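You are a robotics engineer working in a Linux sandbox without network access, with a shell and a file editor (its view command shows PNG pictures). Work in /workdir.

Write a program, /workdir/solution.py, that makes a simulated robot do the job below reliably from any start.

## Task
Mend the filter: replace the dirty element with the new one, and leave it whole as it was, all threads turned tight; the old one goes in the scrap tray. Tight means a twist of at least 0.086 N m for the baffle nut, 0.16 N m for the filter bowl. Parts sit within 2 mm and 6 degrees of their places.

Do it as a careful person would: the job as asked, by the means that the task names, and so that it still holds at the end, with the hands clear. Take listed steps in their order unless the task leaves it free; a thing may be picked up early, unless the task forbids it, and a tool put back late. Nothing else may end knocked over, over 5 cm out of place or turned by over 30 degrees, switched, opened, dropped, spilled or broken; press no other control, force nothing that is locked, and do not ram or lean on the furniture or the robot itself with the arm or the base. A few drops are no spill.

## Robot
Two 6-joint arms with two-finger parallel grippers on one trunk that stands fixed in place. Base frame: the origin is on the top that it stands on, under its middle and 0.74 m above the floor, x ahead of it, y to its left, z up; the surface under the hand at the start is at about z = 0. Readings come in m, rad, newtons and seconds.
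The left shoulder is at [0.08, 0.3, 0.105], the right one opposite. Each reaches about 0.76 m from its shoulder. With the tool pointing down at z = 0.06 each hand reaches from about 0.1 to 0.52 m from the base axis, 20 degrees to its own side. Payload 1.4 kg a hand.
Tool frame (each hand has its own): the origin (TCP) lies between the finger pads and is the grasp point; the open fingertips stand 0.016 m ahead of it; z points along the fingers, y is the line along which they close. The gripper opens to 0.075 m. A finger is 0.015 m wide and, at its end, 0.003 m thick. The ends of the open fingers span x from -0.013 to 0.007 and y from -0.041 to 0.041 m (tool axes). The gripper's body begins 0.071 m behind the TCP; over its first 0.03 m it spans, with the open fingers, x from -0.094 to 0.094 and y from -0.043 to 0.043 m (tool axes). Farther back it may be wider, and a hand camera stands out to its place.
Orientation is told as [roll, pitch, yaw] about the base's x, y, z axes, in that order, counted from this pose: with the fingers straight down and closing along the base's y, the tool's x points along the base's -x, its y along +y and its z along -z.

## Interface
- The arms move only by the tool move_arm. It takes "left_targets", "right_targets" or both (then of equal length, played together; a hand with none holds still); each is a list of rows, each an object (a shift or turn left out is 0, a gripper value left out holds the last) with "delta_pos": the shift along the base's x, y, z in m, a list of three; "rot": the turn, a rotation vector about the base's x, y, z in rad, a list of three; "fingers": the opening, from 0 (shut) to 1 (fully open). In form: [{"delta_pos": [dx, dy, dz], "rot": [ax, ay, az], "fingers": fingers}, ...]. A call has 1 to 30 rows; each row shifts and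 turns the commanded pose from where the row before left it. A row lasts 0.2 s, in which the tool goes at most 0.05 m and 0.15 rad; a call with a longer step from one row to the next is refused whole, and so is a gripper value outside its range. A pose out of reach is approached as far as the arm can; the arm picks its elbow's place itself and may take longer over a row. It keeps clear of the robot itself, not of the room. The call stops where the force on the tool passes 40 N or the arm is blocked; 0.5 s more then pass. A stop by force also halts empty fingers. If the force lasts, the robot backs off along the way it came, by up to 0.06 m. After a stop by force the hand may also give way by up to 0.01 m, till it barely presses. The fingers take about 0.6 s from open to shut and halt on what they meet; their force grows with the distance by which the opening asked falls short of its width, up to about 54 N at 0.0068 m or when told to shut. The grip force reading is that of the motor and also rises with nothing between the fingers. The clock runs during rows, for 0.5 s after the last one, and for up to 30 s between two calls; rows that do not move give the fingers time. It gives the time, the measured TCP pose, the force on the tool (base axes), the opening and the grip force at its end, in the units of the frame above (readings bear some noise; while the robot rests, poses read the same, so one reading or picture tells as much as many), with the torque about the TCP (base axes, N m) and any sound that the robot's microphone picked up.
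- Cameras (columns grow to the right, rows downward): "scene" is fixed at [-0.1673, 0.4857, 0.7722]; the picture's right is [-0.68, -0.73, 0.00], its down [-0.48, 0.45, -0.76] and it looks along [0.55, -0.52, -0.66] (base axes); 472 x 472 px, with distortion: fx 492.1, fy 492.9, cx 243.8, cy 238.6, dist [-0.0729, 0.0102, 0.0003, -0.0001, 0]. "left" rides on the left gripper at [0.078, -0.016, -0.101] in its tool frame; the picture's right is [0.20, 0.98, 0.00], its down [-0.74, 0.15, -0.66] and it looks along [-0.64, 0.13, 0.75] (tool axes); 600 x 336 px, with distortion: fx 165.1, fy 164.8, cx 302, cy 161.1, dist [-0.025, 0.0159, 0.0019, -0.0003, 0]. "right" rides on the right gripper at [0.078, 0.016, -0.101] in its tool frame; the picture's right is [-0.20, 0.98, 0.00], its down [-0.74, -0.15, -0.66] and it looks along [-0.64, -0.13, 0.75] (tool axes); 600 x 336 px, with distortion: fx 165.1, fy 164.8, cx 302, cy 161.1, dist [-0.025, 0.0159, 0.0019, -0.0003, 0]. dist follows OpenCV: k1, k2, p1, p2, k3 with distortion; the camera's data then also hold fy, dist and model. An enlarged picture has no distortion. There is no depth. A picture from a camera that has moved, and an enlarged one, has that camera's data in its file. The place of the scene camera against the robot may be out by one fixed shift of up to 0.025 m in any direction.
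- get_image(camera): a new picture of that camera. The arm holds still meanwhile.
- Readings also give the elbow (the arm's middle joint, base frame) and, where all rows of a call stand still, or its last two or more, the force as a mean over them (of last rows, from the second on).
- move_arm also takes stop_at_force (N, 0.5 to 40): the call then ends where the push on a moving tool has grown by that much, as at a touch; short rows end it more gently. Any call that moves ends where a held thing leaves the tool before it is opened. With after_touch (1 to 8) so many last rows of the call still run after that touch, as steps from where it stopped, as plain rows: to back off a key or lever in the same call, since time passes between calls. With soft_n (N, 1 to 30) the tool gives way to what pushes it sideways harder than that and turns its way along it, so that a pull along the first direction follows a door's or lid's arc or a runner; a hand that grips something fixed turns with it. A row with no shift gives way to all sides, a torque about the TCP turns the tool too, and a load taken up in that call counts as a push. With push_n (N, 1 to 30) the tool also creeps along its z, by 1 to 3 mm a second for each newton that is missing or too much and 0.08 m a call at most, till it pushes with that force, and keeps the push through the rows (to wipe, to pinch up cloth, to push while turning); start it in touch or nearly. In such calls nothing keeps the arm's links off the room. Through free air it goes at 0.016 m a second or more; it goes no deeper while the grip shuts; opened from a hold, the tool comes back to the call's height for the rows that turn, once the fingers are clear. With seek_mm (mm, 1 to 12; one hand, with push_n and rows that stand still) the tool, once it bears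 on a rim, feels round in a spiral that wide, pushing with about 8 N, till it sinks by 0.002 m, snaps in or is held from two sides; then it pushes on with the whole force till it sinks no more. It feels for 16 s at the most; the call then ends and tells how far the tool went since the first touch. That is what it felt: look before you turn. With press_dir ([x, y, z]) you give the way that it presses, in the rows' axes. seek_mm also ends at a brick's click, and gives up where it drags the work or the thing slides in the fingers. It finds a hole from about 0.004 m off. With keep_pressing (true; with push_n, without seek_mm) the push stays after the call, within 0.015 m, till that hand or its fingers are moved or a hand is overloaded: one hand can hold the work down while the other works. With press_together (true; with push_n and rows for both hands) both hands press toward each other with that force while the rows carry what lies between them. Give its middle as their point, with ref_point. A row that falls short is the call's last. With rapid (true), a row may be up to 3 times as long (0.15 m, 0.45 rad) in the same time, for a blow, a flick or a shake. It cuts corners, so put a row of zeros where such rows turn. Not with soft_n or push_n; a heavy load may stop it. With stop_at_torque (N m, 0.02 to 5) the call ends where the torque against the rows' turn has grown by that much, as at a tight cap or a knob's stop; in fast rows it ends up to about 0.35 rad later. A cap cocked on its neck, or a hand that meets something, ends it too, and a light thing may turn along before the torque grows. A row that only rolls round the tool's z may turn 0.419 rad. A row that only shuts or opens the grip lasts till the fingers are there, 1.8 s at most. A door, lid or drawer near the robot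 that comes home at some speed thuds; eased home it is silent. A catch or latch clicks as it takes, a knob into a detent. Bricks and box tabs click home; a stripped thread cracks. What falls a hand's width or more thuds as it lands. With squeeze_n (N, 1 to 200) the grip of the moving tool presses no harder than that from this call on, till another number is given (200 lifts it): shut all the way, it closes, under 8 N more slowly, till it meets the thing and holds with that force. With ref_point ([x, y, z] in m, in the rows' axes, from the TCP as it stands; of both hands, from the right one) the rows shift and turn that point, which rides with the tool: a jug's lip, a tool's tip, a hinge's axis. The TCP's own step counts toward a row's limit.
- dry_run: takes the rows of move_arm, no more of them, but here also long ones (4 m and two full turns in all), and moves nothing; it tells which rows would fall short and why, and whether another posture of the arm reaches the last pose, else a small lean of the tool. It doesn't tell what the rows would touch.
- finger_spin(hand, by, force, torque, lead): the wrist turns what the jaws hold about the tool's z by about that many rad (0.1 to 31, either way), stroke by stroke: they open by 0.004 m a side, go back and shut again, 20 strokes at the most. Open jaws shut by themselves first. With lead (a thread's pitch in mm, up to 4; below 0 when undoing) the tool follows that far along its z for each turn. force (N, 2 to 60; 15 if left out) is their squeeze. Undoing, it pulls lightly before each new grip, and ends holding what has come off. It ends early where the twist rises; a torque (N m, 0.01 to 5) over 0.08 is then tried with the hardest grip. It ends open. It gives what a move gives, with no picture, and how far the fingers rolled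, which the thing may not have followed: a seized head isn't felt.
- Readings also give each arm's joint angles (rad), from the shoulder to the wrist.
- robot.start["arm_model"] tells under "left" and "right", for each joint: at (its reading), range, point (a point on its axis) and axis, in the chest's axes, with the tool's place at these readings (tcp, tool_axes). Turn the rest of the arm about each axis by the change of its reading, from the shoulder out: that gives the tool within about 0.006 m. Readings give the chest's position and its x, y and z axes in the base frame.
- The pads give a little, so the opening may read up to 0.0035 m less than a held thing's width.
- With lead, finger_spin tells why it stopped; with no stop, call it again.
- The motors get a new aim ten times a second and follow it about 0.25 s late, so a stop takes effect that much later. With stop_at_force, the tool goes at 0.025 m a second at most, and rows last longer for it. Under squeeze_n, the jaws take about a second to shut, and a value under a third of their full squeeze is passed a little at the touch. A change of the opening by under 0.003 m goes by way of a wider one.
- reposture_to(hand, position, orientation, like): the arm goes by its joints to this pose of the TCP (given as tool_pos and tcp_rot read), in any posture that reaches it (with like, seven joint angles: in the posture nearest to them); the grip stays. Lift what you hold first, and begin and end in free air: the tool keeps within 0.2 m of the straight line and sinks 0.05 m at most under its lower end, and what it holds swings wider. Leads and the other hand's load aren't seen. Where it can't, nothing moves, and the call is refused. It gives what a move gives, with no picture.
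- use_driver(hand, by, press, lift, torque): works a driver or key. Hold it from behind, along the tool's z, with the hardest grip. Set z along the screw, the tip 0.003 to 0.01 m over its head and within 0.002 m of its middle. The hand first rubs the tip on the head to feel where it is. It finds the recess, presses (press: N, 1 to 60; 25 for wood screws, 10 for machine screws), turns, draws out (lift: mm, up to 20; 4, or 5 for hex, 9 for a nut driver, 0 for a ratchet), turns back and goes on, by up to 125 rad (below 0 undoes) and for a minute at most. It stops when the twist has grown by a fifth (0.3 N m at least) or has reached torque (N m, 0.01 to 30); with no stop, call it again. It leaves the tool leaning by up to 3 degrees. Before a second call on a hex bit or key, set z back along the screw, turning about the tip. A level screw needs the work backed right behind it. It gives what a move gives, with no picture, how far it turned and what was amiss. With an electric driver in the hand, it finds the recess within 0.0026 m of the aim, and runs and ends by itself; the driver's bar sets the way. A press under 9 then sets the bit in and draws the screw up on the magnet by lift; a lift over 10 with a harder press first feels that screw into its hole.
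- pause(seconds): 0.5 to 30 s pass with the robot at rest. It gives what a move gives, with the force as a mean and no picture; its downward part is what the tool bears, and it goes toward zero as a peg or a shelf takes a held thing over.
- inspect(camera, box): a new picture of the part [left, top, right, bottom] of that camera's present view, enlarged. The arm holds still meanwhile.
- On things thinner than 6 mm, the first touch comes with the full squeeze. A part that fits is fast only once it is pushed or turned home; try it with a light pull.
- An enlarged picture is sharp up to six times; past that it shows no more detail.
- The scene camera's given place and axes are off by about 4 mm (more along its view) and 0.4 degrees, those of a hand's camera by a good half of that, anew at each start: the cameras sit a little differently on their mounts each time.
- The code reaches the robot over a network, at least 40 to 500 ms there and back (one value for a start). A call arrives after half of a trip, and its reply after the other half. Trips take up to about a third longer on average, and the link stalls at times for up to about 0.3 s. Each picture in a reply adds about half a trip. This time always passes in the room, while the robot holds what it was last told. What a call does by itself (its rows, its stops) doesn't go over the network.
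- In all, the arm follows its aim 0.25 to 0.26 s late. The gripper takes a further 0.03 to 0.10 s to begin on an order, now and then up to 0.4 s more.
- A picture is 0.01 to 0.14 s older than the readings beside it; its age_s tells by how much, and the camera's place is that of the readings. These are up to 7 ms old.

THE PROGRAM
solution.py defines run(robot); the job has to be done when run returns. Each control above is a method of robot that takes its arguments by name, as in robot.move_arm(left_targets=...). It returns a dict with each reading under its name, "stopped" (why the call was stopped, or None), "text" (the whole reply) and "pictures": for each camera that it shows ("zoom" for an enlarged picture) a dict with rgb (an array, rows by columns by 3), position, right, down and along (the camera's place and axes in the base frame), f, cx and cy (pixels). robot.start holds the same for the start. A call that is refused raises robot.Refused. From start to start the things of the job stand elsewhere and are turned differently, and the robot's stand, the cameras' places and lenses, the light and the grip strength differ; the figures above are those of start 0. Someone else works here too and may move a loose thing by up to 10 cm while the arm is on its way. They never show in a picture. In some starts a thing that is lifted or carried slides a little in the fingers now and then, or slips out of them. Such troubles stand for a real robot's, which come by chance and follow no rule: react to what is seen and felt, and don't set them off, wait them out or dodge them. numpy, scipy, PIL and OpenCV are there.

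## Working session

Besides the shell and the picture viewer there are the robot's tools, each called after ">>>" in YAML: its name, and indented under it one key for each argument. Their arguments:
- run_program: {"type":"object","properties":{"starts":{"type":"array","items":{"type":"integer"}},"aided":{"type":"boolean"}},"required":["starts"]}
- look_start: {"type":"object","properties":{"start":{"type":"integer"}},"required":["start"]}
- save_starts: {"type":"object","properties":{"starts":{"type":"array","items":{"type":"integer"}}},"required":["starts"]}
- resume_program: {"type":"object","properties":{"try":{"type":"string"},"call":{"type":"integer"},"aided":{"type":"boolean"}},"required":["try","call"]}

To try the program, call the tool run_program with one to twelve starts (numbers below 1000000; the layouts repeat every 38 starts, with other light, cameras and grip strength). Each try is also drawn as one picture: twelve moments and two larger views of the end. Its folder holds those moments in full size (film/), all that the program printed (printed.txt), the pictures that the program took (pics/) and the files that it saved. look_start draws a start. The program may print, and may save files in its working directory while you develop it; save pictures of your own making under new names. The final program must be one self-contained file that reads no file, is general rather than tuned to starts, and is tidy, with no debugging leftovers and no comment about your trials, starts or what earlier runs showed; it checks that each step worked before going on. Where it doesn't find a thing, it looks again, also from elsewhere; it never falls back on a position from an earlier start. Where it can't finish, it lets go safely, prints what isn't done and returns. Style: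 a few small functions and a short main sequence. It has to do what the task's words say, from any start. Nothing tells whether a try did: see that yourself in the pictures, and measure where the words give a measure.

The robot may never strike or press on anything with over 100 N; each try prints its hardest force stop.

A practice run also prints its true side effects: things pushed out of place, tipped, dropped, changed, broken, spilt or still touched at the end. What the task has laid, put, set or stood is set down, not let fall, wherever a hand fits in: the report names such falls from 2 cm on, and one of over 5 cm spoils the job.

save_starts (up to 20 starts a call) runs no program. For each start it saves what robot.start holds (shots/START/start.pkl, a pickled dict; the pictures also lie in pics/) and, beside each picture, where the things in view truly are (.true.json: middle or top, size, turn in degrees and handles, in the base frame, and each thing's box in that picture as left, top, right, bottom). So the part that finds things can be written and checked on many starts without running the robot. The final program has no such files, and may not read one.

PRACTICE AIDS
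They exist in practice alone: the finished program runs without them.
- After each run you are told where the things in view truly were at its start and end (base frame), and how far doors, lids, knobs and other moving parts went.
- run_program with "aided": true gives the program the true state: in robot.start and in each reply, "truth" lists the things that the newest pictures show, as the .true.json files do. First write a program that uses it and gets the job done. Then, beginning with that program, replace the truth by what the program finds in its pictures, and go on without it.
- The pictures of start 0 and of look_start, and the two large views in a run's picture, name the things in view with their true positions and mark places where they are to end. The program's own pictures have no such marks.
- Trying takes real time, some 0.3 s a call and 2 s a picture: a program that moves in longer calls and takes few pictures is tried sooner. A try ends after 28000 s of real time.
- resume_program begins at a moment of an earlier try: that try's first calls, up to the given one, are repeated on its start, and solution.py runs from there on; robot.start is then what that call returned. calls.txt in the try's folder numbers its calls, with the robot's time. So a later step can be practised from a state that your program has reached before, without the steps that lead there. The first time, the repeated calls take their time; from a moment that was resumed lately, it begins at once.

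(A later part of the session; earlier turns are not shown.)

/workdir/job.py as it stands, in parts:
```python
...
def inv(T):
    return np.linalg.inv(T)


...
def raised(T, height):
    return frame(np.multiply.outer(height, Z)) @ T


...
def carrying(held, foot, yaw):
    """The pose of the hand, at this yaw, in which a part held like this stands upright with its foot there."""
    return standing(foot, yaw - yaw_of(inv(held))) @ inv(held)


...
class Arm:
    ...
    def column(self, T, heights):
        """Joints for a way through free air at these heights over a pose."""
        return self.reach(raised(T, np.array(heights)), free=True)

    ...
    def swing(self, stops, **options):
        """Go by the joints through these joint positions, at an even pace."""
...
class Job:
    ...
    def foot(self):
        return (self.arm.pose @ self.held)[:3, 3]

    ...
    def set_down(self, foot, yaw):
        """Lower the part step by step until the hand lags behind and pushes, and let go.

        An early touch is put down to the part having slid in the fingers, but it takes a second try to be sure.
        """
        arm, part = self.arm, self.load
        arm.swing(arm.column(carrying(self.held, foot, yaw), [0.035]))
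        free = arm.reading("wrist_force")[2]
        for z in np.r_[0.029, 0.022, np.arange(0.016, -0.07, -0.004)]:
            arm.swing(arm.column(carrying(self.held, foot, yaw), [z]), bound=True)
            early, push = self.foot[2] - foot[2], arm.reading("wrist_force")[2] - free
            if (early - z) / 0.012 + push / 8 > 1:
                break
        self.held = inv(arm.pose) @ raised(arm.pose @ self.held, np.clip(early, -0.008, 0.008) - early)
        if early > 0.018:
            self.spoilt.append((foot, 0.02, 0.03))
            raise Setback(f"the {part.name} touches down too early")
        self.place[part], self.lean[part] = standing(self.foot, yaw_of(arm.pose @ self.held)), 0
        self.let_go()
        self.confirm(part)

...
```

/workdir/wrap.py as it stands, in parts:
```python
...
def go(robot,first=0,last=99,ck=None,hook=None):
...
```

>>> run_program:
  starts: [121,122,114,117,120,118]
  aided: true

```text
start 121: the program ran to its end; ended at 344 s after 238 calls; force stops 0; side effects: none; picture: runs/038_start121/film.png
truly, at the start (base frame, m): new element middle [0.226, 0.036, 0.014], turned 44.0 degrees; baffle nut middle [0.368, 0.075, 0.091], turned -90.0 degrees; filter bowl middle [0.368, 0.075, 0.086], turned -90.0 degrees; bowl guard middle [0.368, 0.075, 0.074], turned -90.0 degrees; dirty element middle [0.368, 0.075, 0.068], turned -90.0 degrees; scrap tray top [0.315, -0.114, 0.004], turned 90.0 degrees; green lens middle [0.328, 0.445, 0.029], turned 90.0 degrees; scrap tray middle [0.315, -0.114, 0.015], turned -90.0 degrees; buzzer middle [0.418, 0.51, 0.014], turned 90.0 degrees; air filter leaflet middle [0.532, 0.081, 0.133], turned -93.0 degrees; red lens middle [0.298, 0.53, 0.029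], turned 90.0 degrees; signal tower leaflet middle [0.637, 0.635, 0.133], turned -90.0 degrees
truly, at the end (base frame, m): new element middle [0.226, 0.036, 0.014], turned 44.0 degrees; baffle nut middle [0.251, 0.285, 0.009], turned -122.0 degrees; filter bowl middle [0.352, 0.225, 0.042], turned -26.0 degrees; bowl guard middle [0.271, 0.145, 0.03], turned -91.0 degrees; dirty element middle [0.318, -0.114, 0.018], turned -52.0 degrees; scrap tray top [0.315, -0.114, 0.004], turned 90.0 degrees; scrap tray middle [0.315, -0.114, 0.015], turned -90.0 degrees; air filter leaflet middle [0.532, 0.081, 0.133], turned -93.0 degrees
DONE t 343 calls 238

start 122: the program ran to its end; ended at 425 s after 251 calls; force stops 0; side effects: none; picture: runs/038_start122/film.png
truly, at the start (base frame, m): new element middle [0.205, 0.013, 0.014], turned -111.0 degrees; baffle nut middle [0.368, 0.075, 0.091], turned -90.0 degrees; filter bowl middle [0.368, 0.075, 0.086], turned -90.0 degrees; bowl guard middle [0.368, 0.075, 0.074], turned -90.0 degrees; dirty element middle [0.368, 0.075, 0.068], turned -90.0 degrees; scrap tray top [0.306, -0.118, 0.004], turned 94.0 degrees; green lens middle [0.328, 0.445, 0.029], turned 90.0 degrees; scrap tray middle [0.306, -0.118, 0.015], turned -86.0 degrees; buzzer middle [0.418, 0.51, 0.014], turned 90.0 degrees; red lens middle [0.298, 0.53, 0.029], turned 90.0 degrees; air filter leaflet middle [0.583, 0.081, 0.133], turned -94.0 degrees; signal tower leaflet middle [0.637, 0.635, 0.133], turned -90.0 degrees
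truly, at the end (base frame, m): new element middle [0.205, 0.013, 0.014], turned -111.0 degrees; baffle nut middle [0.288, 0.216, 0.009], turned -154.0 degrees; filter bowl middle [0.245, 0.095, 0.042], turned -68.0 degrees; bowl guard middle [0.41, 0.193, 0.03], turned -70.0 degrees; dirty element middle [0.307, -0.118, 0.018], turned -54.0 degrees; scrap tray top [0.306, -0.118, 0.004], turned 94.0 degrees; scrap tray middle [0.306, -0.118, 0.015], turned -86.0 degrees; air filter leaflet middle [0.583, 0.081, 0.133], turned -94.0 degrees
DONE t 424 calls 251

start 114: the program ran to its end; ended at 371 s after 227 calls; force stops 0; side effects: none; picture: runs/038_start114/film.png
truly, at the start (base frame, m): new element middle [0.228, 0.089, 0.014], turned 23.0 degrees; baffle nut middle [0.368, 0.075, 0.091], turned -90.0 degrees; filter bowl middle [0.368, 0.075, 0.086], turned -90.0 degrees; bowl guard middle [0.368, 0.075, 0.074], turned -90.0 degrees; dirty element middle [0.368, 0.075, 0.068], turned -90.0 degrees; scrap tray top [0.338, -0.125, 0.004], turned 97.0 degrees; green lens middle [0.328, 0.445, 0.029], turned 90.0 degrees; air filter leaflet middle [0.555, 0.179, 0.133], turned -83.0 degrees; scrap tray middle [0.338, -0.125, 0.015], turned -83.0 degrees; buzzer middle [0.418, 0.51, 0.014], turned 90.0 degrees; red lens middle [0.298, 0.53, 0.029], turned 90.0 degrees; signal tower leaflet middle [0.637, 0.635, 0.133], turned -90.0 degrees
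truly, at the end (base frame, m): new element middle [0.228, 0.089, 0.014], turned 23.0 degrees; baffle nut middle [0.245, 0.293, 0.009], turned -148.0 degrees; filter bowl middle [0.226, 0.181, 0.042], turned -69.0 degrees; bowl guard middle [0.327, 0.2, 0.03], turned -74.0 degrees; dirty element middle [0.337, -0.117, 0.018], turned -50.0 degrees; scrap tray top [0.338, -0.125, 0.004], turned 97.0 degrees; scrap tray middle [0.338, -0.125, 0.015], turned -83.0 degrees; air filter leaflet middle [0.555, 0.179, 0.133], turned -83.0 degrees
DONE t 370 calls 227

start 117: the program ran to its end; ended at 376 s after 212 calls; force stops 0; side effects: none; picture: runs/038_start117/film.png
truly, at the start (base frame, m): new element middle [0.253, -0.21, 0.014], turned 12.0 degrees; baffle nut middle [0.368, -0.325, 0.091], turned -90.0 degrees; filter bowl middle [0.368, -0.325, 0.086], turned -90.0 degrees; bowl guard middle [0.368, -0.325, 0.074], turned -90.0 degrees; dirty element middle [0.368, -0.325, 0.068], turned -90.0 degrees; scrap tray top [0.293, -0.433, 0.004], turned 117.0 degrees; air filter leaflet middle [0.571, -0.319, 0.133], turned -108.0 degrees; scrap tray middle [0.293, -0.433, 0.015], turned -63.0 degrees; red lens middle [0.298, 0.13, 0.029], turned 90.0 degrees; buzzer middle [0.418, 0.11, 0.014], turned 90.0 degrees; signal tower leaflet middle [0.637, 0.235, 0.133], turned -90.0 degrees; green lens middle [0.328, 0.045, 0.029], turned 90.0 degrees
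truly, at the end (base frame, m): new element middle [0.253, -0.21, 0.014], turned 12.0 degrees; baffle nut middle [0.343, -0.089, 0.009], turned -143.0 degrees; filter bowl middle [0.242, -0.31, 0.042], turned -50.0 degrees; bowl guard middle [0.401, -0.19, 0.03], turned -67.0 degrees; dirty element middle [0.292, -0.433, 0.018], turned -55.0 degrees; scrap tray top [0.293, -0.433, 0.004], turned 117.0 degrees; scrap tray middle [0.293, -0.433, 0.015], turned -63.0 degrees; red lens middle [0.298, 0.13, 0.029], turned 90.0 degrees; air filter leaflet middle [0.571, -0.319, 0.133], turned -108.0 degrees; buzzer middle [0.418, 0.11, 0.014], turned 90.0 degrees; green lens middle [0.328, 0.045, 0.029], turned 90.0 degrees; signal tower leaflet middle [0.637, 0.235, 0.133], turned -90.0 degrees
DONE t 376 calls 212

start 120: the program ran to its end; ended at 395 s after 266 calls; force stops 0; side effects: none; picture: runs/038_start120/film.png
truly, at the start (base frame, m): new element middle [0.099, 0.078, 0.014], turned -36.0 degrees; baffle nut middle [0.368, 0.075, 0.091], turned -90.0 degrees; filter bowl middle [0.368, 0.075, 0.086], turned -90.0 degrees; bowl guard middle [0.368, 0.075, 0.074], turned -90.0 degrees; dirty element middle [0.368, 0.075, 0.068], turned -90.0 degrees; scrap tray top [0.381, -0.04, 0.004], turned 68.0 degrees; green lens middle [0.328, 0.445, 0.029], turned 90.0 degrees; buzzer middle [0.418, 0.51, 0.014], turned 90.0 degrees; air filter leaflet middle [0.596, 0.124, 0.133], turned -95.0 degrees; red lens middle [0.298, 0.53, 0.029], turned 90.0 degrees; scrap tray middle [0.381, -0.04, 0.015], turned -112.0 degrees; signal tower leaflet middle [0.637, 0.635, 0.133], turned -90.0 degrees
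truly, at the end (base frame, m): new element middle [0.099, 0.078, 0.014], turned -36.0 degrees; baffle nut middle [0.272, 0.177, 0.009], turned -180.0 degrees; filter bowl middle [0.232, 0.078, 0.042], turned -66.0 degrees; bowl guard middle [0.412, 0.2, 0.03], turned -71.0 degrees; dirty element middle [0.385, -0.039, 0.018], turned -74.0 degrees; scrap tray top [0.381, -0.04, 0.004], turned 68.0 degrees; scrap tray middle [0.381, -0.04, 0.015], turned -112.0 degrees; air filter leaflet middle [0.596, 0.124, 0.133], turned -95.0 degrees
Setback with the dirty element: the dirty element touches down too early
DONE t 395 calls 266

start 118: the program ran to its end; ended at 318 s after 218 calls; force stops 0; side effects: none; picture: runs/038_start118/film.png
truly, at the start (base frame, m): new element middle [0.308, 0.078, 0.014], turned -46.0 degrees; baffle nut middle [0.368, -0.125, 0.091], turned -90.0 degrees; filter bowl middle [0.368, -0.125, 0.086], turned -90.0 degrees; bowl guard middle [0.368, -0.125, 0.074], turned -90.0 degrees; dirty element middle [0.368, -0.125, 0.068], turned -90.0 degrees; scrap tray top [0.24, -0.116, 0.004], turned -154.0 degrees; buzzer middle [0.418, 0.31, 0.014], turned 90.0 degrees; green lens middle [0.328, 0.245, 0.029], turned 90.0 degrees; red lens middle [0.298, 0.33, 0.029], turned 90.0 degrees; air filter leaflet middle [0.601, -0.178, 0.133], turned -97.0 degrees; scrap tray middle [0.24, -0.116, 0.015], turned 26.0 degrees; signal tower leaflet middle [0.637, 0.435, 0.133], turned -90.0 degrees
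truly, at the end (base frame, m): new element middle [0.308, 0.078, 0.014], turned -46.0 degrees; baffle nut middle [0.233, 0.013, 0.009], turned -159.0 degrees; filter bowl middle [0.274, -0.242, 0.042], turned -67.0 degrees; bowl guard middle [0.39, -0.243, 0.03], turned -110.0 degrees; dirty element middle [0.241, -0.118, 0.018], turned -178.0 degrees; scrap tray top [0.24, -0.116, 0.004], turned -154.0 degrees; scrap tray middle [0.24, -0.116, 0.015], turned 26.0 degrees; red lens middle [0.298, 0.33, 0.029], turned 90.0 degrees; green lens middle [0.328, 0.245, 0.029], turned 90.0 degrees; buzzer middle [0.418, 0.31, 0.014], turned 90.0 degrees; air filter leaflet middle [0.601, -0.178, 0.133], turned -97.0 degrees; signal tower leaflet middle [0.637, 0.435, 0.133], turned -90.0 degrees
DONE t 317 calls 218
```

```bash
cd /workdir && cat > downs.py <<'E'
import glob,sys
for f in sorted(glob.glob(f'runs/{sys.argv[1]}_start*/log.txt')):
    cur=[]
    for l in open(f):
        w=l.split()
        if ' down ' in l and w[2]=='down':
            name,z,e,F,sp=w[3],*map(float,w[4:8])
            if z==35: cur=[];F0=F;hd=f"{f.split('/')[1][4:]} {name:8s}{sp} F0 {F0:5.1f}"
            cur.append(f"{e:.0f}({e-z:.0f},{F-F0:.0f})")
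        elif cur: print(hd,' '.join(cur));cur=[]
E
python3 downs.py 038
```

```text
start114 guard   0.28 F0   1.0 35(0,0) 30(0,1) 20(-2,-2) 16(-0,0) 12(0,2) 9(1,-1) 4(0,0) -0(-0,1) -0(4,5) -1(7,8)
start114 bowl    0.2 F0   1.8 33(-2,0) 28(-0,-1) 21(-1,-0) 14(-2,-0) 10(-2,-1) 7(-1,-0) 3(-1,2) 3(3,4) 3(7,9)
start114 nut     0.18 F0   2.0 35(0,0) 27(-2,-1) 21(-1,-2) 16(-0,-1) 11(-1,-1) 7(-1,-0) 3(-1,0) 1(1,4) 1(5,8)
start114 element 0.51 F0  -1.6 39(4,0) 21(-8,4) 12(-10,3) 5(-11,3) 2(-10,3) 1(-7,4) 1(-3,4) 0(0,5) 0(4,7)
start117 guard   0.36 F0   2.3 34(-1,0) 29(-0,-1) 22(0,-1) 16(0,-1) 13(1,-1) 9(1,-2) 6(2,-0) 1(1,-1) 0(4,3) -0(8,6)
start117 bowl    0.18 F0   0.8 34(-1,0) 29(-0,1) 22(-0,2) 16(0,1) 12(-0,0) 8(-0,1) 4(-0,0) 2(2,4) 2(6,7)
start117 nut     0.36 F0   1.4 36(1,0) 28(-1,1) 22(0,0) 16(-0,0) 12(0,0) 8(0,0) 4(0,1) 2(2,2) 1(5,4) 1(9,8)
start117 element 0.27 F0   2.3 34(-1,0) 28(-1,-1) 22(0,-1) 15(-1,-1) 12(-0,-0) 8(0,-0) 3(-1,0) -0(-0,-1) -1(3,3) -2(6,6)
start118 guard   0.34 F0   1.3 36(0,0) 30(1,0) 24(2,0) 17(1,0) 13(1,0) 10(2,-0) 6(2,-0) 2(2,-0) -1(3,2) -2(6,5)
start118 bowl    0.23 F0   0.6 35(0,0) 29(-0,1) 21(-1,2) 15(-1,0) 11(-1,1) 8(-0,0) 4(-0,1) 1(1,4) 1(5,7)
start118 nut     0.37 F0  -0.6 34(-1,0) 27(-2,0) 20(-2,4) 14(-2,2) 11(-1,2) 7(-1,3) 3(-1,3) 2(2,6) 2(6,7)
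start118 element 0.26 F0  -0.3 32(-3,0) 30(1,1) 23(1,1) 16(0,3) 12(0,2) 8(0,2) 4(0,2) 0(0,2) -0(4,6)
start120 guard   0.37 F0   1.6 35(-0,0) 30(0,-0) 23(1,0) 17(1,0) 12(0,1) 8(0,-0) 5(1,-1) 1(1,1) -2(2,2) -2(6,5)
start120 bowl    0.28 F0   2.2 34(-1,0) 28(-0,-1) 21(-1,-3) 17(1,-0) 12(-0,-0) 8(-0,-1) 4(0,-2) 2(2,4) 2(6,5)
start120 nut     0.25 F0   0.8 33(-2,0) 30(1,1) 23(1,-0) 19(3,3) 14(2,1) 10(2,1) 6(2,2) 2(2,0) -0(4,4) -0(8,6)
start120 element 0.48 F0  -3.2 34(-1,0) 33(4,4) 26(4,2) 20(4,6)
start120 element 0.28 F0  -1.9 33(-2,0) 30(1,3) 22(-0,4) 15(-1,4) 10(-2,4) 7(-1,4) 2(-2,3) -2(-2,4) -4(-0,4) -10(-2,5) -12(0,4) -13(3,8)
start120 element 0.48 F0   1.4 38(3,0) 26(-3,-1) 20(-2,1) 12(-4,-2) 8(-4,1) 6(-2,0) 2(-2,0) -2(-2,1) -4(0,2) -4(4,4) -4(8,6)
start121 guard   0.26 F0   1.9 34(-1,0) 29(0,-2) 23(1,-0) 16(0,1) 12(0,-1) 8(0,-1) 6(2,2) 6(6,6)
start121 bowl    0.29 F0   1.2 34(-1,0) 29(0,0) 22(0,-0) 16(-0,0) 13(1,0) 8(-0,-0) 4(-0,0) 0(0,0) -0(4,4) -0(8,7)
start121 nut     0.18 F0   3.1 35(-0,0) 29(0,-1) 22(-0,-1) 16(0,-2) 12(-0,-1) 8(-0,-1) 4(-0,-2) -0(-0,-1) -2(2,2) -2(6,6)
start121 element 0.48 F0  -1.1 33(-2,0) 33(4,1) 28(6,4) 19(3,3) 18(6,2) 11(3,2) 8(4,3) 4(4,2) -2(2,-0) -1(7,4)
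start122 guard   0.35 F0   0.9 37(2,0) 28(-1,2) 21(-1,0) 15(-1,1) 10(-2,-0) 7(-1,1) 2(-2,1) -0(-0,1) -1(3,4) -1(7,8)
start122 bowl    0.27 F0   2.2 33(-2,0) 31(2,-1) 24(2,0) 18(2,-0) 13(1,-1) 10(2,-1) 6(2,-1) 3(3,-2) 2(6,4)
start122 nut     0.23 F0   1.9 35(0,0) 28(-2,-1) 22(0,-1) 17(1,-1) 13(1,-1) 10(2,-1) 5(1,1) 1(1,-0) 0(4,3) 0(8,6)
start122 element 0.48 F0   1.7 36(1,0) 31(2,-1) 24(2,0) 16(0,-0) 13(1,-0) 11(3,-1) 5(1,-0) 0(0,-0) -2(2,3) -2(6,-0) -2(10,4)
```

```bash
cd /workdir && python3 - <<'E'
s=open('job.py').read()
old=s[s.index('        """Lower the part step by step'):s.index('        self.held = inv(arm.pose) @ raised(arm.pose @ self.held, np.clip(early')]
new='''        """Lower the part step by step until it sinks no more, and let go.

        An early touch is put down to the part having slid in the fingers, but it takes a second try to be sure.
        """
        arm, part, heights = self.arm, self.load, []
        for z in np.r_[0.035, 0.029, 0.022, np.arange(0.016, -0.07, -0.004)]:
            arm.swing(arm.column(carrying(self.held, foot, yaw), [z]), bound=bool(heights))
            heights.append(self.foot[2] - foot[2])
            if len(heights) > 3 and heights[-4] - heights[-1] < 0.006:
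                break
        early = heights[-1]
'''
s=s.replace(old,new)
open('job.py','w').write(s)
E
sed -n '/def set_down/,/def park/p' job.py; cat drop_plans.py; cat > solution.py <<'E'
import sys; sys.path.insert(0,'/workdir'); import wrap
def run(robot): wrap.go(robot)
E
```

```text
    def set_down(self, foot, yaw):
        """Lower the part step by step until it sinks no more, and let go.

        An early touch is put down to the part having slid in the fingers, but it takes a second try to be sure.
        """
        arm, part, heights = self.arm, self.load, []
        for z in np.r_[0.035, 0.029, 0.022, np.arange(0.016, -0.07, -0.004)]:
            arm.swing(arm.column(carrying(self.held, foot, yaw), [z]), bound=bool(heights))
            heights.append(self.foot[2] - foot[2])
            if len(heights) > 3 and heights[-4] - heights[-1] < 0.006:
                break
        early = heights[-1]
        self.held = inv(arm.pose) @ raised(arm.pose @ self.held, np.clip(early, -0.008, 0.008) - early)
        if early > 0.018:
            self.spoilt.append((foot, 0.02, 0.03))
            raise Setback(f"the {part.name} touches down too early")
        self.place[part], self.lean[part] = standing(self.foot, yaw_of(arm.pose @ self.held)), 0
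        self.let_go()
        self.confirm(part)

    def park(self, part):
import sys,os; sys.path.insert(0,'/workdir')
import wrap
PLANS={12:{},14:{8:(.25,.01)},11:{6:(.25,.01)},29:{7:(.25,.01)},18:{1:(.7,.015),5:(.25,.015)},19:{2:(.7,.01),6:(.3,.01)},21:{3:(.6,.01),7:(.2,.015)},23:{4:(.6,.015),8:(.2,.02)},
 24:{3:(.1,.0),5:(.3,.02)},27:{5:(.2,.02),6:(.2,.02),7:(.3,.0)},28:{2:(.1,0.),4:(.1,.0)},32:{5:(1.,.0),6:(1.,.0)}}
def run(robot):
    print(os.getcwd())
    s=int(os.getcwd().split('start')[-1]) if 'start' in os.getcwd() else None
    if s is None: raise SystemExit
    wrap.go(robot,hook=wrap.dropper(dict(PLANS[s])))
```

>>> run_program:
  starts: [123,124,125,126,127,128,129,130,131,132,158,159]
  aided: true

```text
start 123: the program ran to its end; ended at 634 s after 378 calls; force stops 0; side effects: none; picture: runs/039_start123/film.png
truly, at the start (base frame, m): new element middle [0.241, -0.107, 0.014], turned -166.0 degrees; baffle nut middle [0.268, -0.275, 0.091], turned -90.0 degrees; filter bowl middle [0.268, -0.275, 0.086], turned -90.0 degrees; bowl guard middle [0.268, -0.275, 0.074], turned -90.0 degrees; dirty element middle [0.268, -0.275, 0.068], turned -90.0 degrees; scrap tray top [0.197, -0.442, 0.004], turned 128.0 degrees; signal tower leaflet middle [0.537, 0.285, 0.133], turned -90.0 degrees; air filter leaflet middle [0.476, -0.242, 0.133], turned -78.0 degrees; buzzer middle [0.318, 0.16, 0.014], turned 90.0 degrees; scrap tray middle [0.197, -0.442, 0.015], turned -52.0 degrees; green lens middle [0.228, 0.095, 0.029], turned 90.0 degrees
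truly, at the end (base frame, m): new element middle [0.268, -0.275, 0.068], turned 154.0 degrees; baffle nut middle [0.268, -0.275, 0.091], turned -63.0 degrees; filter bowl middle [0.268, -0.275, 0.086], turned 57.0 degrees; bowl guard middle [0.268, -0.275, 0.074], turned -90.0 degrees; dirty element middle [0.194, -0.442, 0.018], turned -60.0 degrees; scrap tray top [0.197, -0.442, 0.004], turned 128.0 degrees; red lens middle [0.198, 0.18, 0.029], turned 90.0 degrees; buzzer middle [0.318, 0.16, 0.014], turned 90.0 degrees; scrap tray middle [0.197, -0.442, 0.015], turned -52.0 degrees; air filter leaflet middle [0.476, -0.242, 0.133], turned -78.0 degrees; green lens middle [0.228, 0.095, 0.029], turned 90.0 degrees; signal tower leaflet middle [0.537, 0.285, 0.133], turned -90.0 degrees
DONE t 634 calls 378

start 124: the program ran to its end; ended at 580 s after 380 calls; force stops 0; side effects: none; picture: runs/039_start124/film.png
truly, at the start (base frame, m): new element middle [0.152, 0.038, 0.014], turned 11.0 degrees; baffle nut middle [0.318, 0.025, 0.091], turned -90.0 degrees; filter bowl middle [0.318, 0.025, 0.086], turned -90.0 degrees; bowl guard middle [0.318, 0.025, 0.074], turned -90.0 degrees; scrap tray top [0.267, -0.088, 0.004], turned 91.0 degrees; green lens middle [0.278, 0.395, 0.029], turned 90.0 degrees; buzzer middle [0.368, 0.46, 0.014], turned 90.0 degrees; red lens middle [0.248, 0.48, 0.029], turned 90.0 degrees; air filter leaflet middle [0.555, -0.083, 0.133], turned -94.0 degrees; scrap tray middle [0.267, -0.088, 0.015], turned -89.0 degrees; signal tower leaflet middle [0.587, 0.585, 0.133], turned -90.0 degrees
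truly, at the end (base frame, m): new element middle [0.318, 0.025, 0.068], turned 35.0 degrees; baffle nut middle [0.318, 0.025, 0.091], turned -66.0 degrees; filter bowl middle [0.318, 0.025, 0.086], turned 64.0 degrees; bowl guard middle [0.318, 0.025, 0.074], turned -90.0 degrees; dirty element middle [0.266, -0.087, 0.018], turned -44.0 degrees; scrap tray top [0.267, -0.088, 0.004], turned 91.0 degrees; green lens middle [0.278, 0.395, 0.029], turned 90.0 degrees; red lens middle [0.248, 0.48, 0.029], turned 90.0 degrees; scrap tray middle [0.267, -0.088, 0.015], turned -89.0 degrees; air filter leaflet middle [0.555, -0.083, 0.133], turned -94.0 degrees; signal tower leaflet middle [0.587, 0.585, 0.133], turned -90.0 degrees
DONE t 580 calls 380

start 125: the program ran to its end; ended at 551 s after 362 calls; force stops 0; side effects: none; picture: runs/039_start125/film.png
truly, at the start (base frame, m): new element middle [0.209, -0.253, 0.014], turned -58.0 degrees; baffle nut middle [0.268, -0.375, 0.091], turned -90.0 degrees; filter bowl middle [0.268, -0.375, 0.086], turned -90.0 degrees; bowl guard middle [0.268, -0.375, 0.074], turned -90.0 degrees; dirty element middle [0.268, -0.375, 0.068], turned -90.0 degrees; scrap tray top [0.186, -0.456, 0.004], turned -62.0 degrees; air filter leaflet middle [0.446, -0.37, 0.133], turned -80.0 degrees; signal tower leaflet middle [0.537, 0.185, 0.133], turned -90.0 degrees; scrap tray middle [0.186, -0.456, 0.015], turned 118.0 degrees; buzzer middle [0.318, 0.06, 0.014], turned 90.0 degrees; red lens middle [0.198, 0.08, 0.029], turned 90.0 degrees; green lens middle [0.228, -0.005, 0.029], turned 90.0 degrees
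truly, at the end (base frame, m): new element middle [0.269, -0.375, 0.068], turned -157.0 degrees; baffle nut middle [0.268, -0.375, 0.091], turned -68.0 degrees; filter bowl middle [0.268, -0.375, 0.086], turned 57.0 degrees; bowl guard middle [0.268, -0.375, 0.074], turned -84.0 degrees; dirty element middle [0.185, -0.458, 0.018], turned -38.0 degrees; scrap tray top [0.186, -0.457, 0.004], turned -62.0 degrees; air filter leaflet middle [0.446, -0.37, 0.133], turned -80.0 degrees; scrap tray middle [0.186, -0.457, 0.015], turned 118.0 degrees; red lens middle [0.198, 0.08, 0.029], turned 90.0 degrees; buzzer middle [0.318, 0.06, 0.014], turned 90.0 degrees; signal tower leaflet middle [0.537, 0.185, 0.133], turned -90.0 degrees; green lens middle [0.228, -0.005, 0.029], turned 90.0 degrees
DONE t 551 calls 362

start 126: the program ran to its end; ended at 566 s after 412 calls; force stops 0; side effects: none; picture: runs/039_start126/film.png
truly, at the start (base frame, m): baffle nut middle [0.268, -0.375, 0.091], turned -90.0 degrees; filter bowl middle [0.268, -0.375, 0.086], turned -90.0 degrees; bowl guard middle [0.268, -0.375, 0.074], turned -90.0 degrees; dirty element middle [0.268, -0.375, 0.068], turned -90.0 degrees; scrap tray top [0.119, -0.486, 0.004], turned 141.0 degrees; signal tower leaflet middle [0.537, 0.185, 0.133], turned -90.0 degrees; air filter leaflet middle [0.458, -0.431, 0.133], turned -93.0 degrees; buzzer middle [0.318, 0.06, 0.014], turned 90.0 degrees; scrap tray middle [0.119, -0.486, 0.015], turned -39.0 degrees; red lens middle [0.198, 0.08, 0.029], turned 90.0 degrees; green lens middle [0.228, -0.005, 0.029], turned 90.0 degrees
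truly, at the end (base frame, m): new element middle [0.269, -0.375, 0.068], turned 150.0 degrees; baffle nut middle [0.268, -0.375, 0.091], turned -62.0 degrees; filter bowl middle [0.268, -0.375, 0.086], turned 56.0 degrees; bowl guard middle [0.268, -0.375, 0.074], turned -93.0 degrees; dirty element middle [0.117, -0.489, 0.018], turned 166.0 degrees; scrap tray top [0.119, -0.486, 0.004], turned 141.0 degrees; air filter leaflet middle [0.458, -0.431, 0.133], turned -93.0 degrees; red lens middle [0.198, 0.08, 0.029], turned 90.0 degrees; scrap tray middle [0.119, -0.486, 0.015], turned -39.0 degrees; buzzer middle [0.318, 0.06, 0.014], turned 90.0 degrees; signal tower leaflet middle [0.537, 0.185, 0.133], turned -90.0 degrees; green lens middle [0.228, -0.005, 0.029], turned 90.0 degrees
DONE t 566 calls 412

start 127: the program ran to its end; ended at 592 s after 406 calls; force stops 0; side effects: none; picture: runs/039_start127/film.png
truly, at the start (base frame, m): new element middle [0.152, 0.061, 0.014], turned 144.0 degrees; baffle nut middle [0.318, 0.025, 0.091], turned -90.0 degrees; filter bowl middle [0.318, 0.025, 0.086], turned -90.0 degrees; bowl guard middle [0.318, 0.025, 0.074], turned -90.0 degrees; dirty element middle [0.318, 0.025, 0.068], turned -90.0 degrees; scrap tray top [0.223, -0.107, 0.004], turned 129.0 degrees; green lens middle [0.278, 0.395, 0.029], turned 90.0 degrees; buzzer middle [0.368, 0.46, 0.014], turned 90.0 degrees; red lens middle [0.248, 0.48, 0.029], turned 90.0 degrees; scrap tray middle [0.223, -0.107, 0.015], turned -51.0 degrees; air filter leaflet middle [0.564, -0.062, 0.133], turned -91.0 degrees; signal tower leaflet middle [0.587, 0.585, 0.133], turned -90.0 degrees
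truly, at the end (base frame, m): new element middle [0.318, 0.025, 0.068], turned 157.0 degrees; baffle nut middle [0.318, 0.025, 0.091], turned -62.0 degrees; filter bowl middle [0.318, 0.025, 0.086], turned 61.0 degrees; bowl guard middle [0.318, 0.025, 0.074], turned -86.0 degrees; dirty element middle [0.219, -0.112, 0.018], turned 170.0 degrees; scrap tray top [0.223, -0.107, 0.004], turned 129.0 degrees; green lens middle [0.278, 0.395, 0.029], turned 90.0 degrees; red lens middle [0.248, 0.48, 0.029], turned 90.0 degrees; scrap tray middle [0.223, -0.107, 0.015], turned -51.0 degrees; air filter leaflet middle [0.564, -0.062, 0.133], turned -91.0 degrees; signal tower leaflet middle [0.587, 0.585, 0.133], turned -90.0 degrees
DONE t 592 calls 406

start 128: the program ran to its end; ended at 574 s after 385 calls; force stops 0; side effects: none; picture: runs/039_start128/film.png
truly, at the start (base frame, m): new element middle [0.193, 0.085, 0.014], turned -23.0 degrees; baffle nut middle [0.268, 0.075, 0.091], turned -90.0 degrees; filter bowl middle [0.268, 0.075, 0.086], turned -90.0 degrees; bowl guard middle [0.268, 0.075, 0.074], turned -90.0 degrees; dirty element middle [0.268, 0.075, 0.068], turned -90.0 degrees; scrap tray top [0.196, -0.049, 0.004], turned -8.0 degrees; air filter leaflet middle [0.511, 0.159, 0.133], turned -88.0 degrees; green lens middle [0.228, 0.445, 0.029], turned 90.0 degrees; buzzer middle [0.318, 0.51, 0.014], turned 90.0 degrees; red lens middle [0.198, 0.53, 0.029], turned 90.0 degrees; scrap tray middle [0.196, -0.049, 0.015], turned 172.0 degrees; signal tower leaflet middle [0.537, 0.635, 0.133], turned -90.0 degrees
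truly, at the end (base frame, m): new element middle [0.268, 0.075, 0.068], turned -57.0 degrees; baffle nut middle [0.268, 0.075, 0.091], turned -59.0 degrees; filter bowl middle [0.268, 0.075, 0.086], turned 55.0 degrees; bowl guard middle [0.268, 0.075, 0.074], turned -89.0 degrees; dirty element middle [0.196, -0.05, 0.018], turned -129.0 degrees; scrap tray top [0.196, -0.049, 0.004], turned -8.0 degrees; green lens middle [0.228, 0.445, 0.029], turned 90.0 degrees; red lens middle [0.198, 0.53, 0.029], turned 90.0 degrees; air filter leaflet middle [0.511, 0.159, 0.133], turned -88.0 degrees; scrap tray middle [0.196, -0.049, 0.015], turned 172.0 degrees; signal tower leaflet middle [0.537, 0.635, 0.133], turned -90.0 degrees
DONE t 574 calls 385

start 129: the program ran to its end; ended at 639 s after 454 calls; force stops 0; side effects: none; picture: runs/039_start129/film.png
truly, at the start (base frame, m): new element middle [0.274, -0.237, 0.014], turned 94.0 degrees; baffle nut middle [0.268, -0.325, 0.091], turned -90.0 degrees; filter bowl middle [0.268, -0.325, 0.086], turned -90.0 degrees; bowl guard middle [0.268, -0.325, 0.074], turned -90.0 degrees; dirty element middle [0.268, -0.325, 0.068], turned -90.0 degrees; scrap tray top [0.237, -0.492, 0.004], turned -40.0 degrees; signal tower leaflet middle [0.537, 0.235, 0.133], turned -90.0 degrees; air filter leaflet middle [0.467, -0.213, 0.133], turned -95.0 degrees; buzzer middle [0.318, 0.11, 0.014], turned 90.0 degrees; scrap tray middle [0.237, -0.492, 0.015], turned 140.0 degrees; red lens middle [0.198, 0.13, 0.029], turned 90.0 degrees; green lens middle [0.228, 0.045, 0.029], turned 90.0 degrees
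truly, at the end (base frame, m): new element middle [0.268, -0.325, 0.068], turned 38.0 degrees; baffle nut middle [0.268, -0.325, 0.091], turned -62.0 degrees; filter bowl middle [0.268, -0.325, 0.086], turned 58.0 degrees; bowl guard middle [0.268, -0.325, 0.074], turned -89.0 degrees; dirty element middle [0.237, -0.492, 0.018], turned 152.0 degrees; scrap tray top [0.237, -0.492, 0.004], turned -40.0 degrees; red lens middle [0.198, 0.13, 0.029], turned 90.0 degrees; air filter leaflet middle [0.467, -0.213, 0.133], turned -95.0 degrees; buzzer middle [0.318, 0.11, 0.014], turned 90.0 degrees; scrap tray middle [0.237, -0.492, 0.015], turned 140.0 degrees; green lens middle [0.228, 0.045, 0.029], turned 90.0 degrees; signal tower leaflet middle [0.537, 0.235, 0.133], turned -90.0 degrees
Setback with the new element: the arm falls short
Setback with the new element: the arm falls short
DONE t 639 calls 454

start 130: the program ran to its end; ended at 668 s after 370 calls; force stops 0; side effects: none; picture: runs/039_start130/film.png
truly, at the start (base frame, m): new element middle [0.269, -0.206, 0.014], turned 83.0 degrees; baffle nut middle [0.318, -0.325, 0.091], turned -90.0 degrees; filter bowl middle [0.318, -0.325, 0.086], turned -90.0 degrees; bowl guard middle [0.318, -0.325, 0.074], turned -90.0 degrees; dirty element middle [0.318, -0.325, 0.068], turned -90.0 degrees; scrap tray top [0.328, -0.431, 0.004], turned 81.0 degrees; air filter leaflet middle [0.526, -0.389, 0.133], turned -80.0 degrees; scrap tray middle [0.328, -0.431, 0.015], turned -99.0 degrees; signal tower leaflet middle [0.587, 0.235, 0.133], turned -90.0 degrees; buzzer middle [0.368, 0.11, 0.014], turned 90.0 degrees; red lens middle [0.248, 0.13, 0.029], turned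 90.0 degrees; green lens middle [0.278, 0.045, 0.029], turned 90.0 degrees
truly, at the end (base frame, m): new element middle [0.318, -0.325, 0.068], turned 52.0 degrees; baffle nut middle [0.318, -0.325, 0.091], turned -62.0 degrees; filter bowl middle [0.318, -0.325, 0.086], turned 58.0 degrees; bowl guard middle [0.318, -0.325, 0.074], turned -89.0 degrees; dirty element middle [0.331, -0.43, 0.018], turned -94.0 degrees; scrap tray top [0.328, -0.431, 0.004], turned 81.0 degrees; red lens middle [0.248, 0.13, 0.029], turned 90.0 degrees; scrap tray middle [0.328, -0.431, 0.015], turned -99.0 degrees; buzzer middle [0.368, 0.11, 0.014], turned 90.0 degrees; green lens middle [0.278, 0.045, 0.029], turned 90.0 degrees; air filter leaflet middle [0.526, -0.389, 0.133], turned -80.0 degrees; signal tower leaflet middle [0.587, 0.235, 0.133], turned -90.0 degrees
DONE t 668 calls 370

start 131: the program ran to its end; ended at 565 s after 383 calls; force stops 0; side effects: none; picture: runs/039_start131/film.png
truly, at the start (base frame, m): new element middle [0.374, 0.102, 0.014], turned 51.0 degrees; baffle nut middle [0.268, 0.075, 0.091], turned -90.0 degrees; filter bowl middle [0.268, 0.075, 0.086], turned -90.0 degrees; bowl guard middle [0.268, 0.075, 0.074], turned -90.0 degrees; scrap tray top [0.26, -0.061, 0.004], turned -4.0 degrees; buzzer middle [0.318, 0.51, 0.014], turned 90.0 degrees; air filter leaflet middle [0.517, 0.052, 0.133], turned -88.0 degrees; scrap tray middle [0.26, -0.061, 0.015], turned 176.0 degrees; signal tower leaflet middle [0.537, 0.635, 0.133], turned -90.0 degrees
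truly, at the end (base frame, m): new element middle [0.268, 0.075, 0.068], turned 80.0 degrees; baffle nut middle [0.268, 0.075, 0.091], turned -62.0 degrees; filter bowl middle [0.268, 0.075, 0.086], turned 57.0 degrees; bowl guard middle [0.268, 0.075, 0.074], turned -90.0 degrees; dirty element middle [0.258, -0.07, 0.018], turned -130.0 degrees; scrap tray top [0.26, -0.061, 0.004], turned -4.0 degrees; green lens middle [0.228, 0.445, 0.029], turned 90.0 degrees; scrap tray middle [0.26, -0.061, 0.015], turned 176.0 degrees; air filter leaflet middle [0.517, 0.052, 0.133], turned -88.0 degrees; signal tower leaflet middle [0.537, 0.635, 0.133], turned -90.0 degrees
DONE t 564 calls 383

start 132: the program ran to its end; ended at 646 s after 443 calls; force stops 0; side effects: none; picture: runs/039_start132/film.png
truly, at the start (base frame, m): new element middle [0.176, 0.067, 0.014], turned -140.0 degrees; baffle nut middle [0.268, 0.075, 0.091], turned -90.0 degrees; filter bowl middle [0.268, 0.075, 0.086], turned -90.0 degrees; bowl guard middle [0.268, 0.075, 0.074], turned -90.0 degrees; dirty element middle [0.268, 0.075, 0.068], turned -90.0 degrees; scrap tray top [0.176, -0.055, 0.004], turned 68.0 degrees; green lens middle [0.228, 0.445, 0.029], turned 90.0 degrees; buzzer middle [0.318, 0.51, 0.014], turned 90.0 degrees; air filter leaflet middle [0.448, -0.002, 0.133], turned -85.0 degrees; red lens middle [0.198, 0.53, 0.029], turned 90.0 degrees; scrap tray middle [0.176, -0.055, 0.015], turned -112.0 degrees; signal tower leaflet middle [0.537, 0.635, 0.133], turned -90.0 degrees
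truly, at the end (base frame, m): new element middle [0.268, 0.075, 0.068], turned -116.0 degrees; baffle nut middle [0.268, 0.075, 0.091], turned -133.0 degrees; filter bowl middle [0.268, 0.075, 0.086], turned 96.0 degrees; bowl guard middle [0.268, 0.075, 0.074], turned -90.0 degrees; dirty element middle [0.178, -0.058, 0.018], turned -99.0 degrees; scrap tray top [0.176, -0.055, 0.004], turned 68.0 degrees; green lens middle [0.228, 0.445, 0.029], turned 90.0 degrees; buzzer middle [0.318, 0.51, 0.014], turned 90.0 degrees; red lens middle [0.198, 0.53, 0.029], turned 90.0 degrees; scrap tray middle [0.176, -0.055, 0.015], turned -112.0 degrees; air filter leaflet middle [0.448, -0.002, 0.133], turned -85.0 degrees; signal tower leaflet middle [0.537, 0.635, 0.133], turned -90.0 degrees
Setback with the baffle nut: the arm falls short
Setback with the baffle nut: the arm falls short
Setback with the baffle nut: the arm falls short
Setback with the baffle nut: the arm falls short
Setback with the baffle nut: the arm falls short
DONE t 646 calls 443

start 158: the program ran to its end; ended at 632 s after 369 calls; force stops 0; side effects: none; picture: runs/039_start158/film.png
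truly, at the start (base frame, m): new element middle [0.099, 0.078, 0.014], turned -36.0 degrees; baffle nut middle [0.368, 0.075, 0.091], turned -90.0 degrees; filter bowl middle [0.368, 0.075, 0.086], turned -90.0 degrees; bowl guard middle [0.368, 0.075, 0.074], turned -90.0 degrees; dirty element middle [0.368, 0.075, 0.068], turned -90.0 degrees; scrap tray top [0.381, -0.04, 0.004], turned 68.0 degrees; green lens middle [0.328, 0.445, 0.029], turned 90.0 degrees; buzzer middle [0.418, 0.51, 0.014], turned 90.0 degrees; air filter leaflet middle [0.596, 0.124, 0.133], turned -95.0 degrees; red lens middle [0.298, 0.53, 0.029], turned 90.0 degrees; scrap tray middle [0.381, -0.04, 0.015], turned -112.0 degrees; signal tower leaflet middle [0.637, 0.635, 0.133], turned -90.0 degrees
truly, at the end (base frame, m): new element middle [0.368, 0.075, 0.068], turned -2.0 degrees; baffle nut middle [0.368, 0.075, 0.091], turned -62.0 degrees; filter bowl middle [0.368, 0.075, 0.086], turned 59.0 degrees; bowl guard middle [0.368, 0.075, 0.074], turned -90.0 degrees; dirty element middle [0.383, -0.039, 0.018], turned -83.0 degrees; scrap tray top [0.382, -0.04, 0.004], turned 68.0 degrees; green lens middle [0.328, 0.445, 0.029], turned 90.0 degrees; red lens middle [0.298, 0.53, 0.029], turned 90.0 degrees; scrap tray middle [0.382, -0.04, 0.015], turned -112.0 degrees; air filter leaflet middle [0.596, 0.124, 0.133], turned -95.0 degrees
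DONE t 632 calls 369

start 159: the program ran to its end; ended at 683 s after 386 calls; force stops 0; side effects: none; picture: runs/039_start159/film.png
truly, at the start (base frame, m): new element middle [0.226, 0.036, 0.014], turned 44.0 degrees; baffle nut middle [0.368, 0.075, 0.091], turned -90.0 degrees; filter bowl middle [0.368, 0.075, 0.086], turned -90.0 degrees; bowl guard middle [0.368, 0.075, 0.074], turned -90.0 degrees; dirty element middle [0.368, 0.075, 0.068], turned -90.0 degrees; scrap tray top [0.315, -0.114, 0.004], turned 90.0 degrees; green lens middle [0.328, 0.445, 0.029], turned 90.0 degrees; scrap tray middle [0.315, -0.114, 0.015], turned -90.0 degrees; buzzer middle [0.418, 0.51, 0.014], turned 90.0 degrees; air filter leaflet middle [0.532, 0.081, 0.133], turned -93.0 degrees; red lens middle [0.298, 0.53, 0.029], turned 90.0 degrees; signal tower leaflet middle [0.637, 0.635, 0.133], turned -90.0 degrees
truly, at the end (base frame, m): new element middle [0.368, 0.075, 0.068], turned 66.0 degrees; baffle nut middle [0.368, 0.075, 0.091], turned -30.0 degrees; filter bowl middle [0.368, 0.075, 0.086], turned 54.0 degrees; bowl guard middle [0.368, 0.075, 0.074], turned -90.0 degrees; dirty element middle [0.318, -0.116, 0.018], turned -52.0 degrees; scrap tray top [0.315, -0.114, 0.004], turned 90.0 degrees; green lens middle [0.328, 0.445, 0.029], turned 90.0 degrees; scrap tray middle [0.315, -0.114, 0.015], turned -90.0 degrees; air filter leaflet middle [0.532, 0.081, 0.133], turned -93.0 degrees
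DONE t 683 calls 386
```

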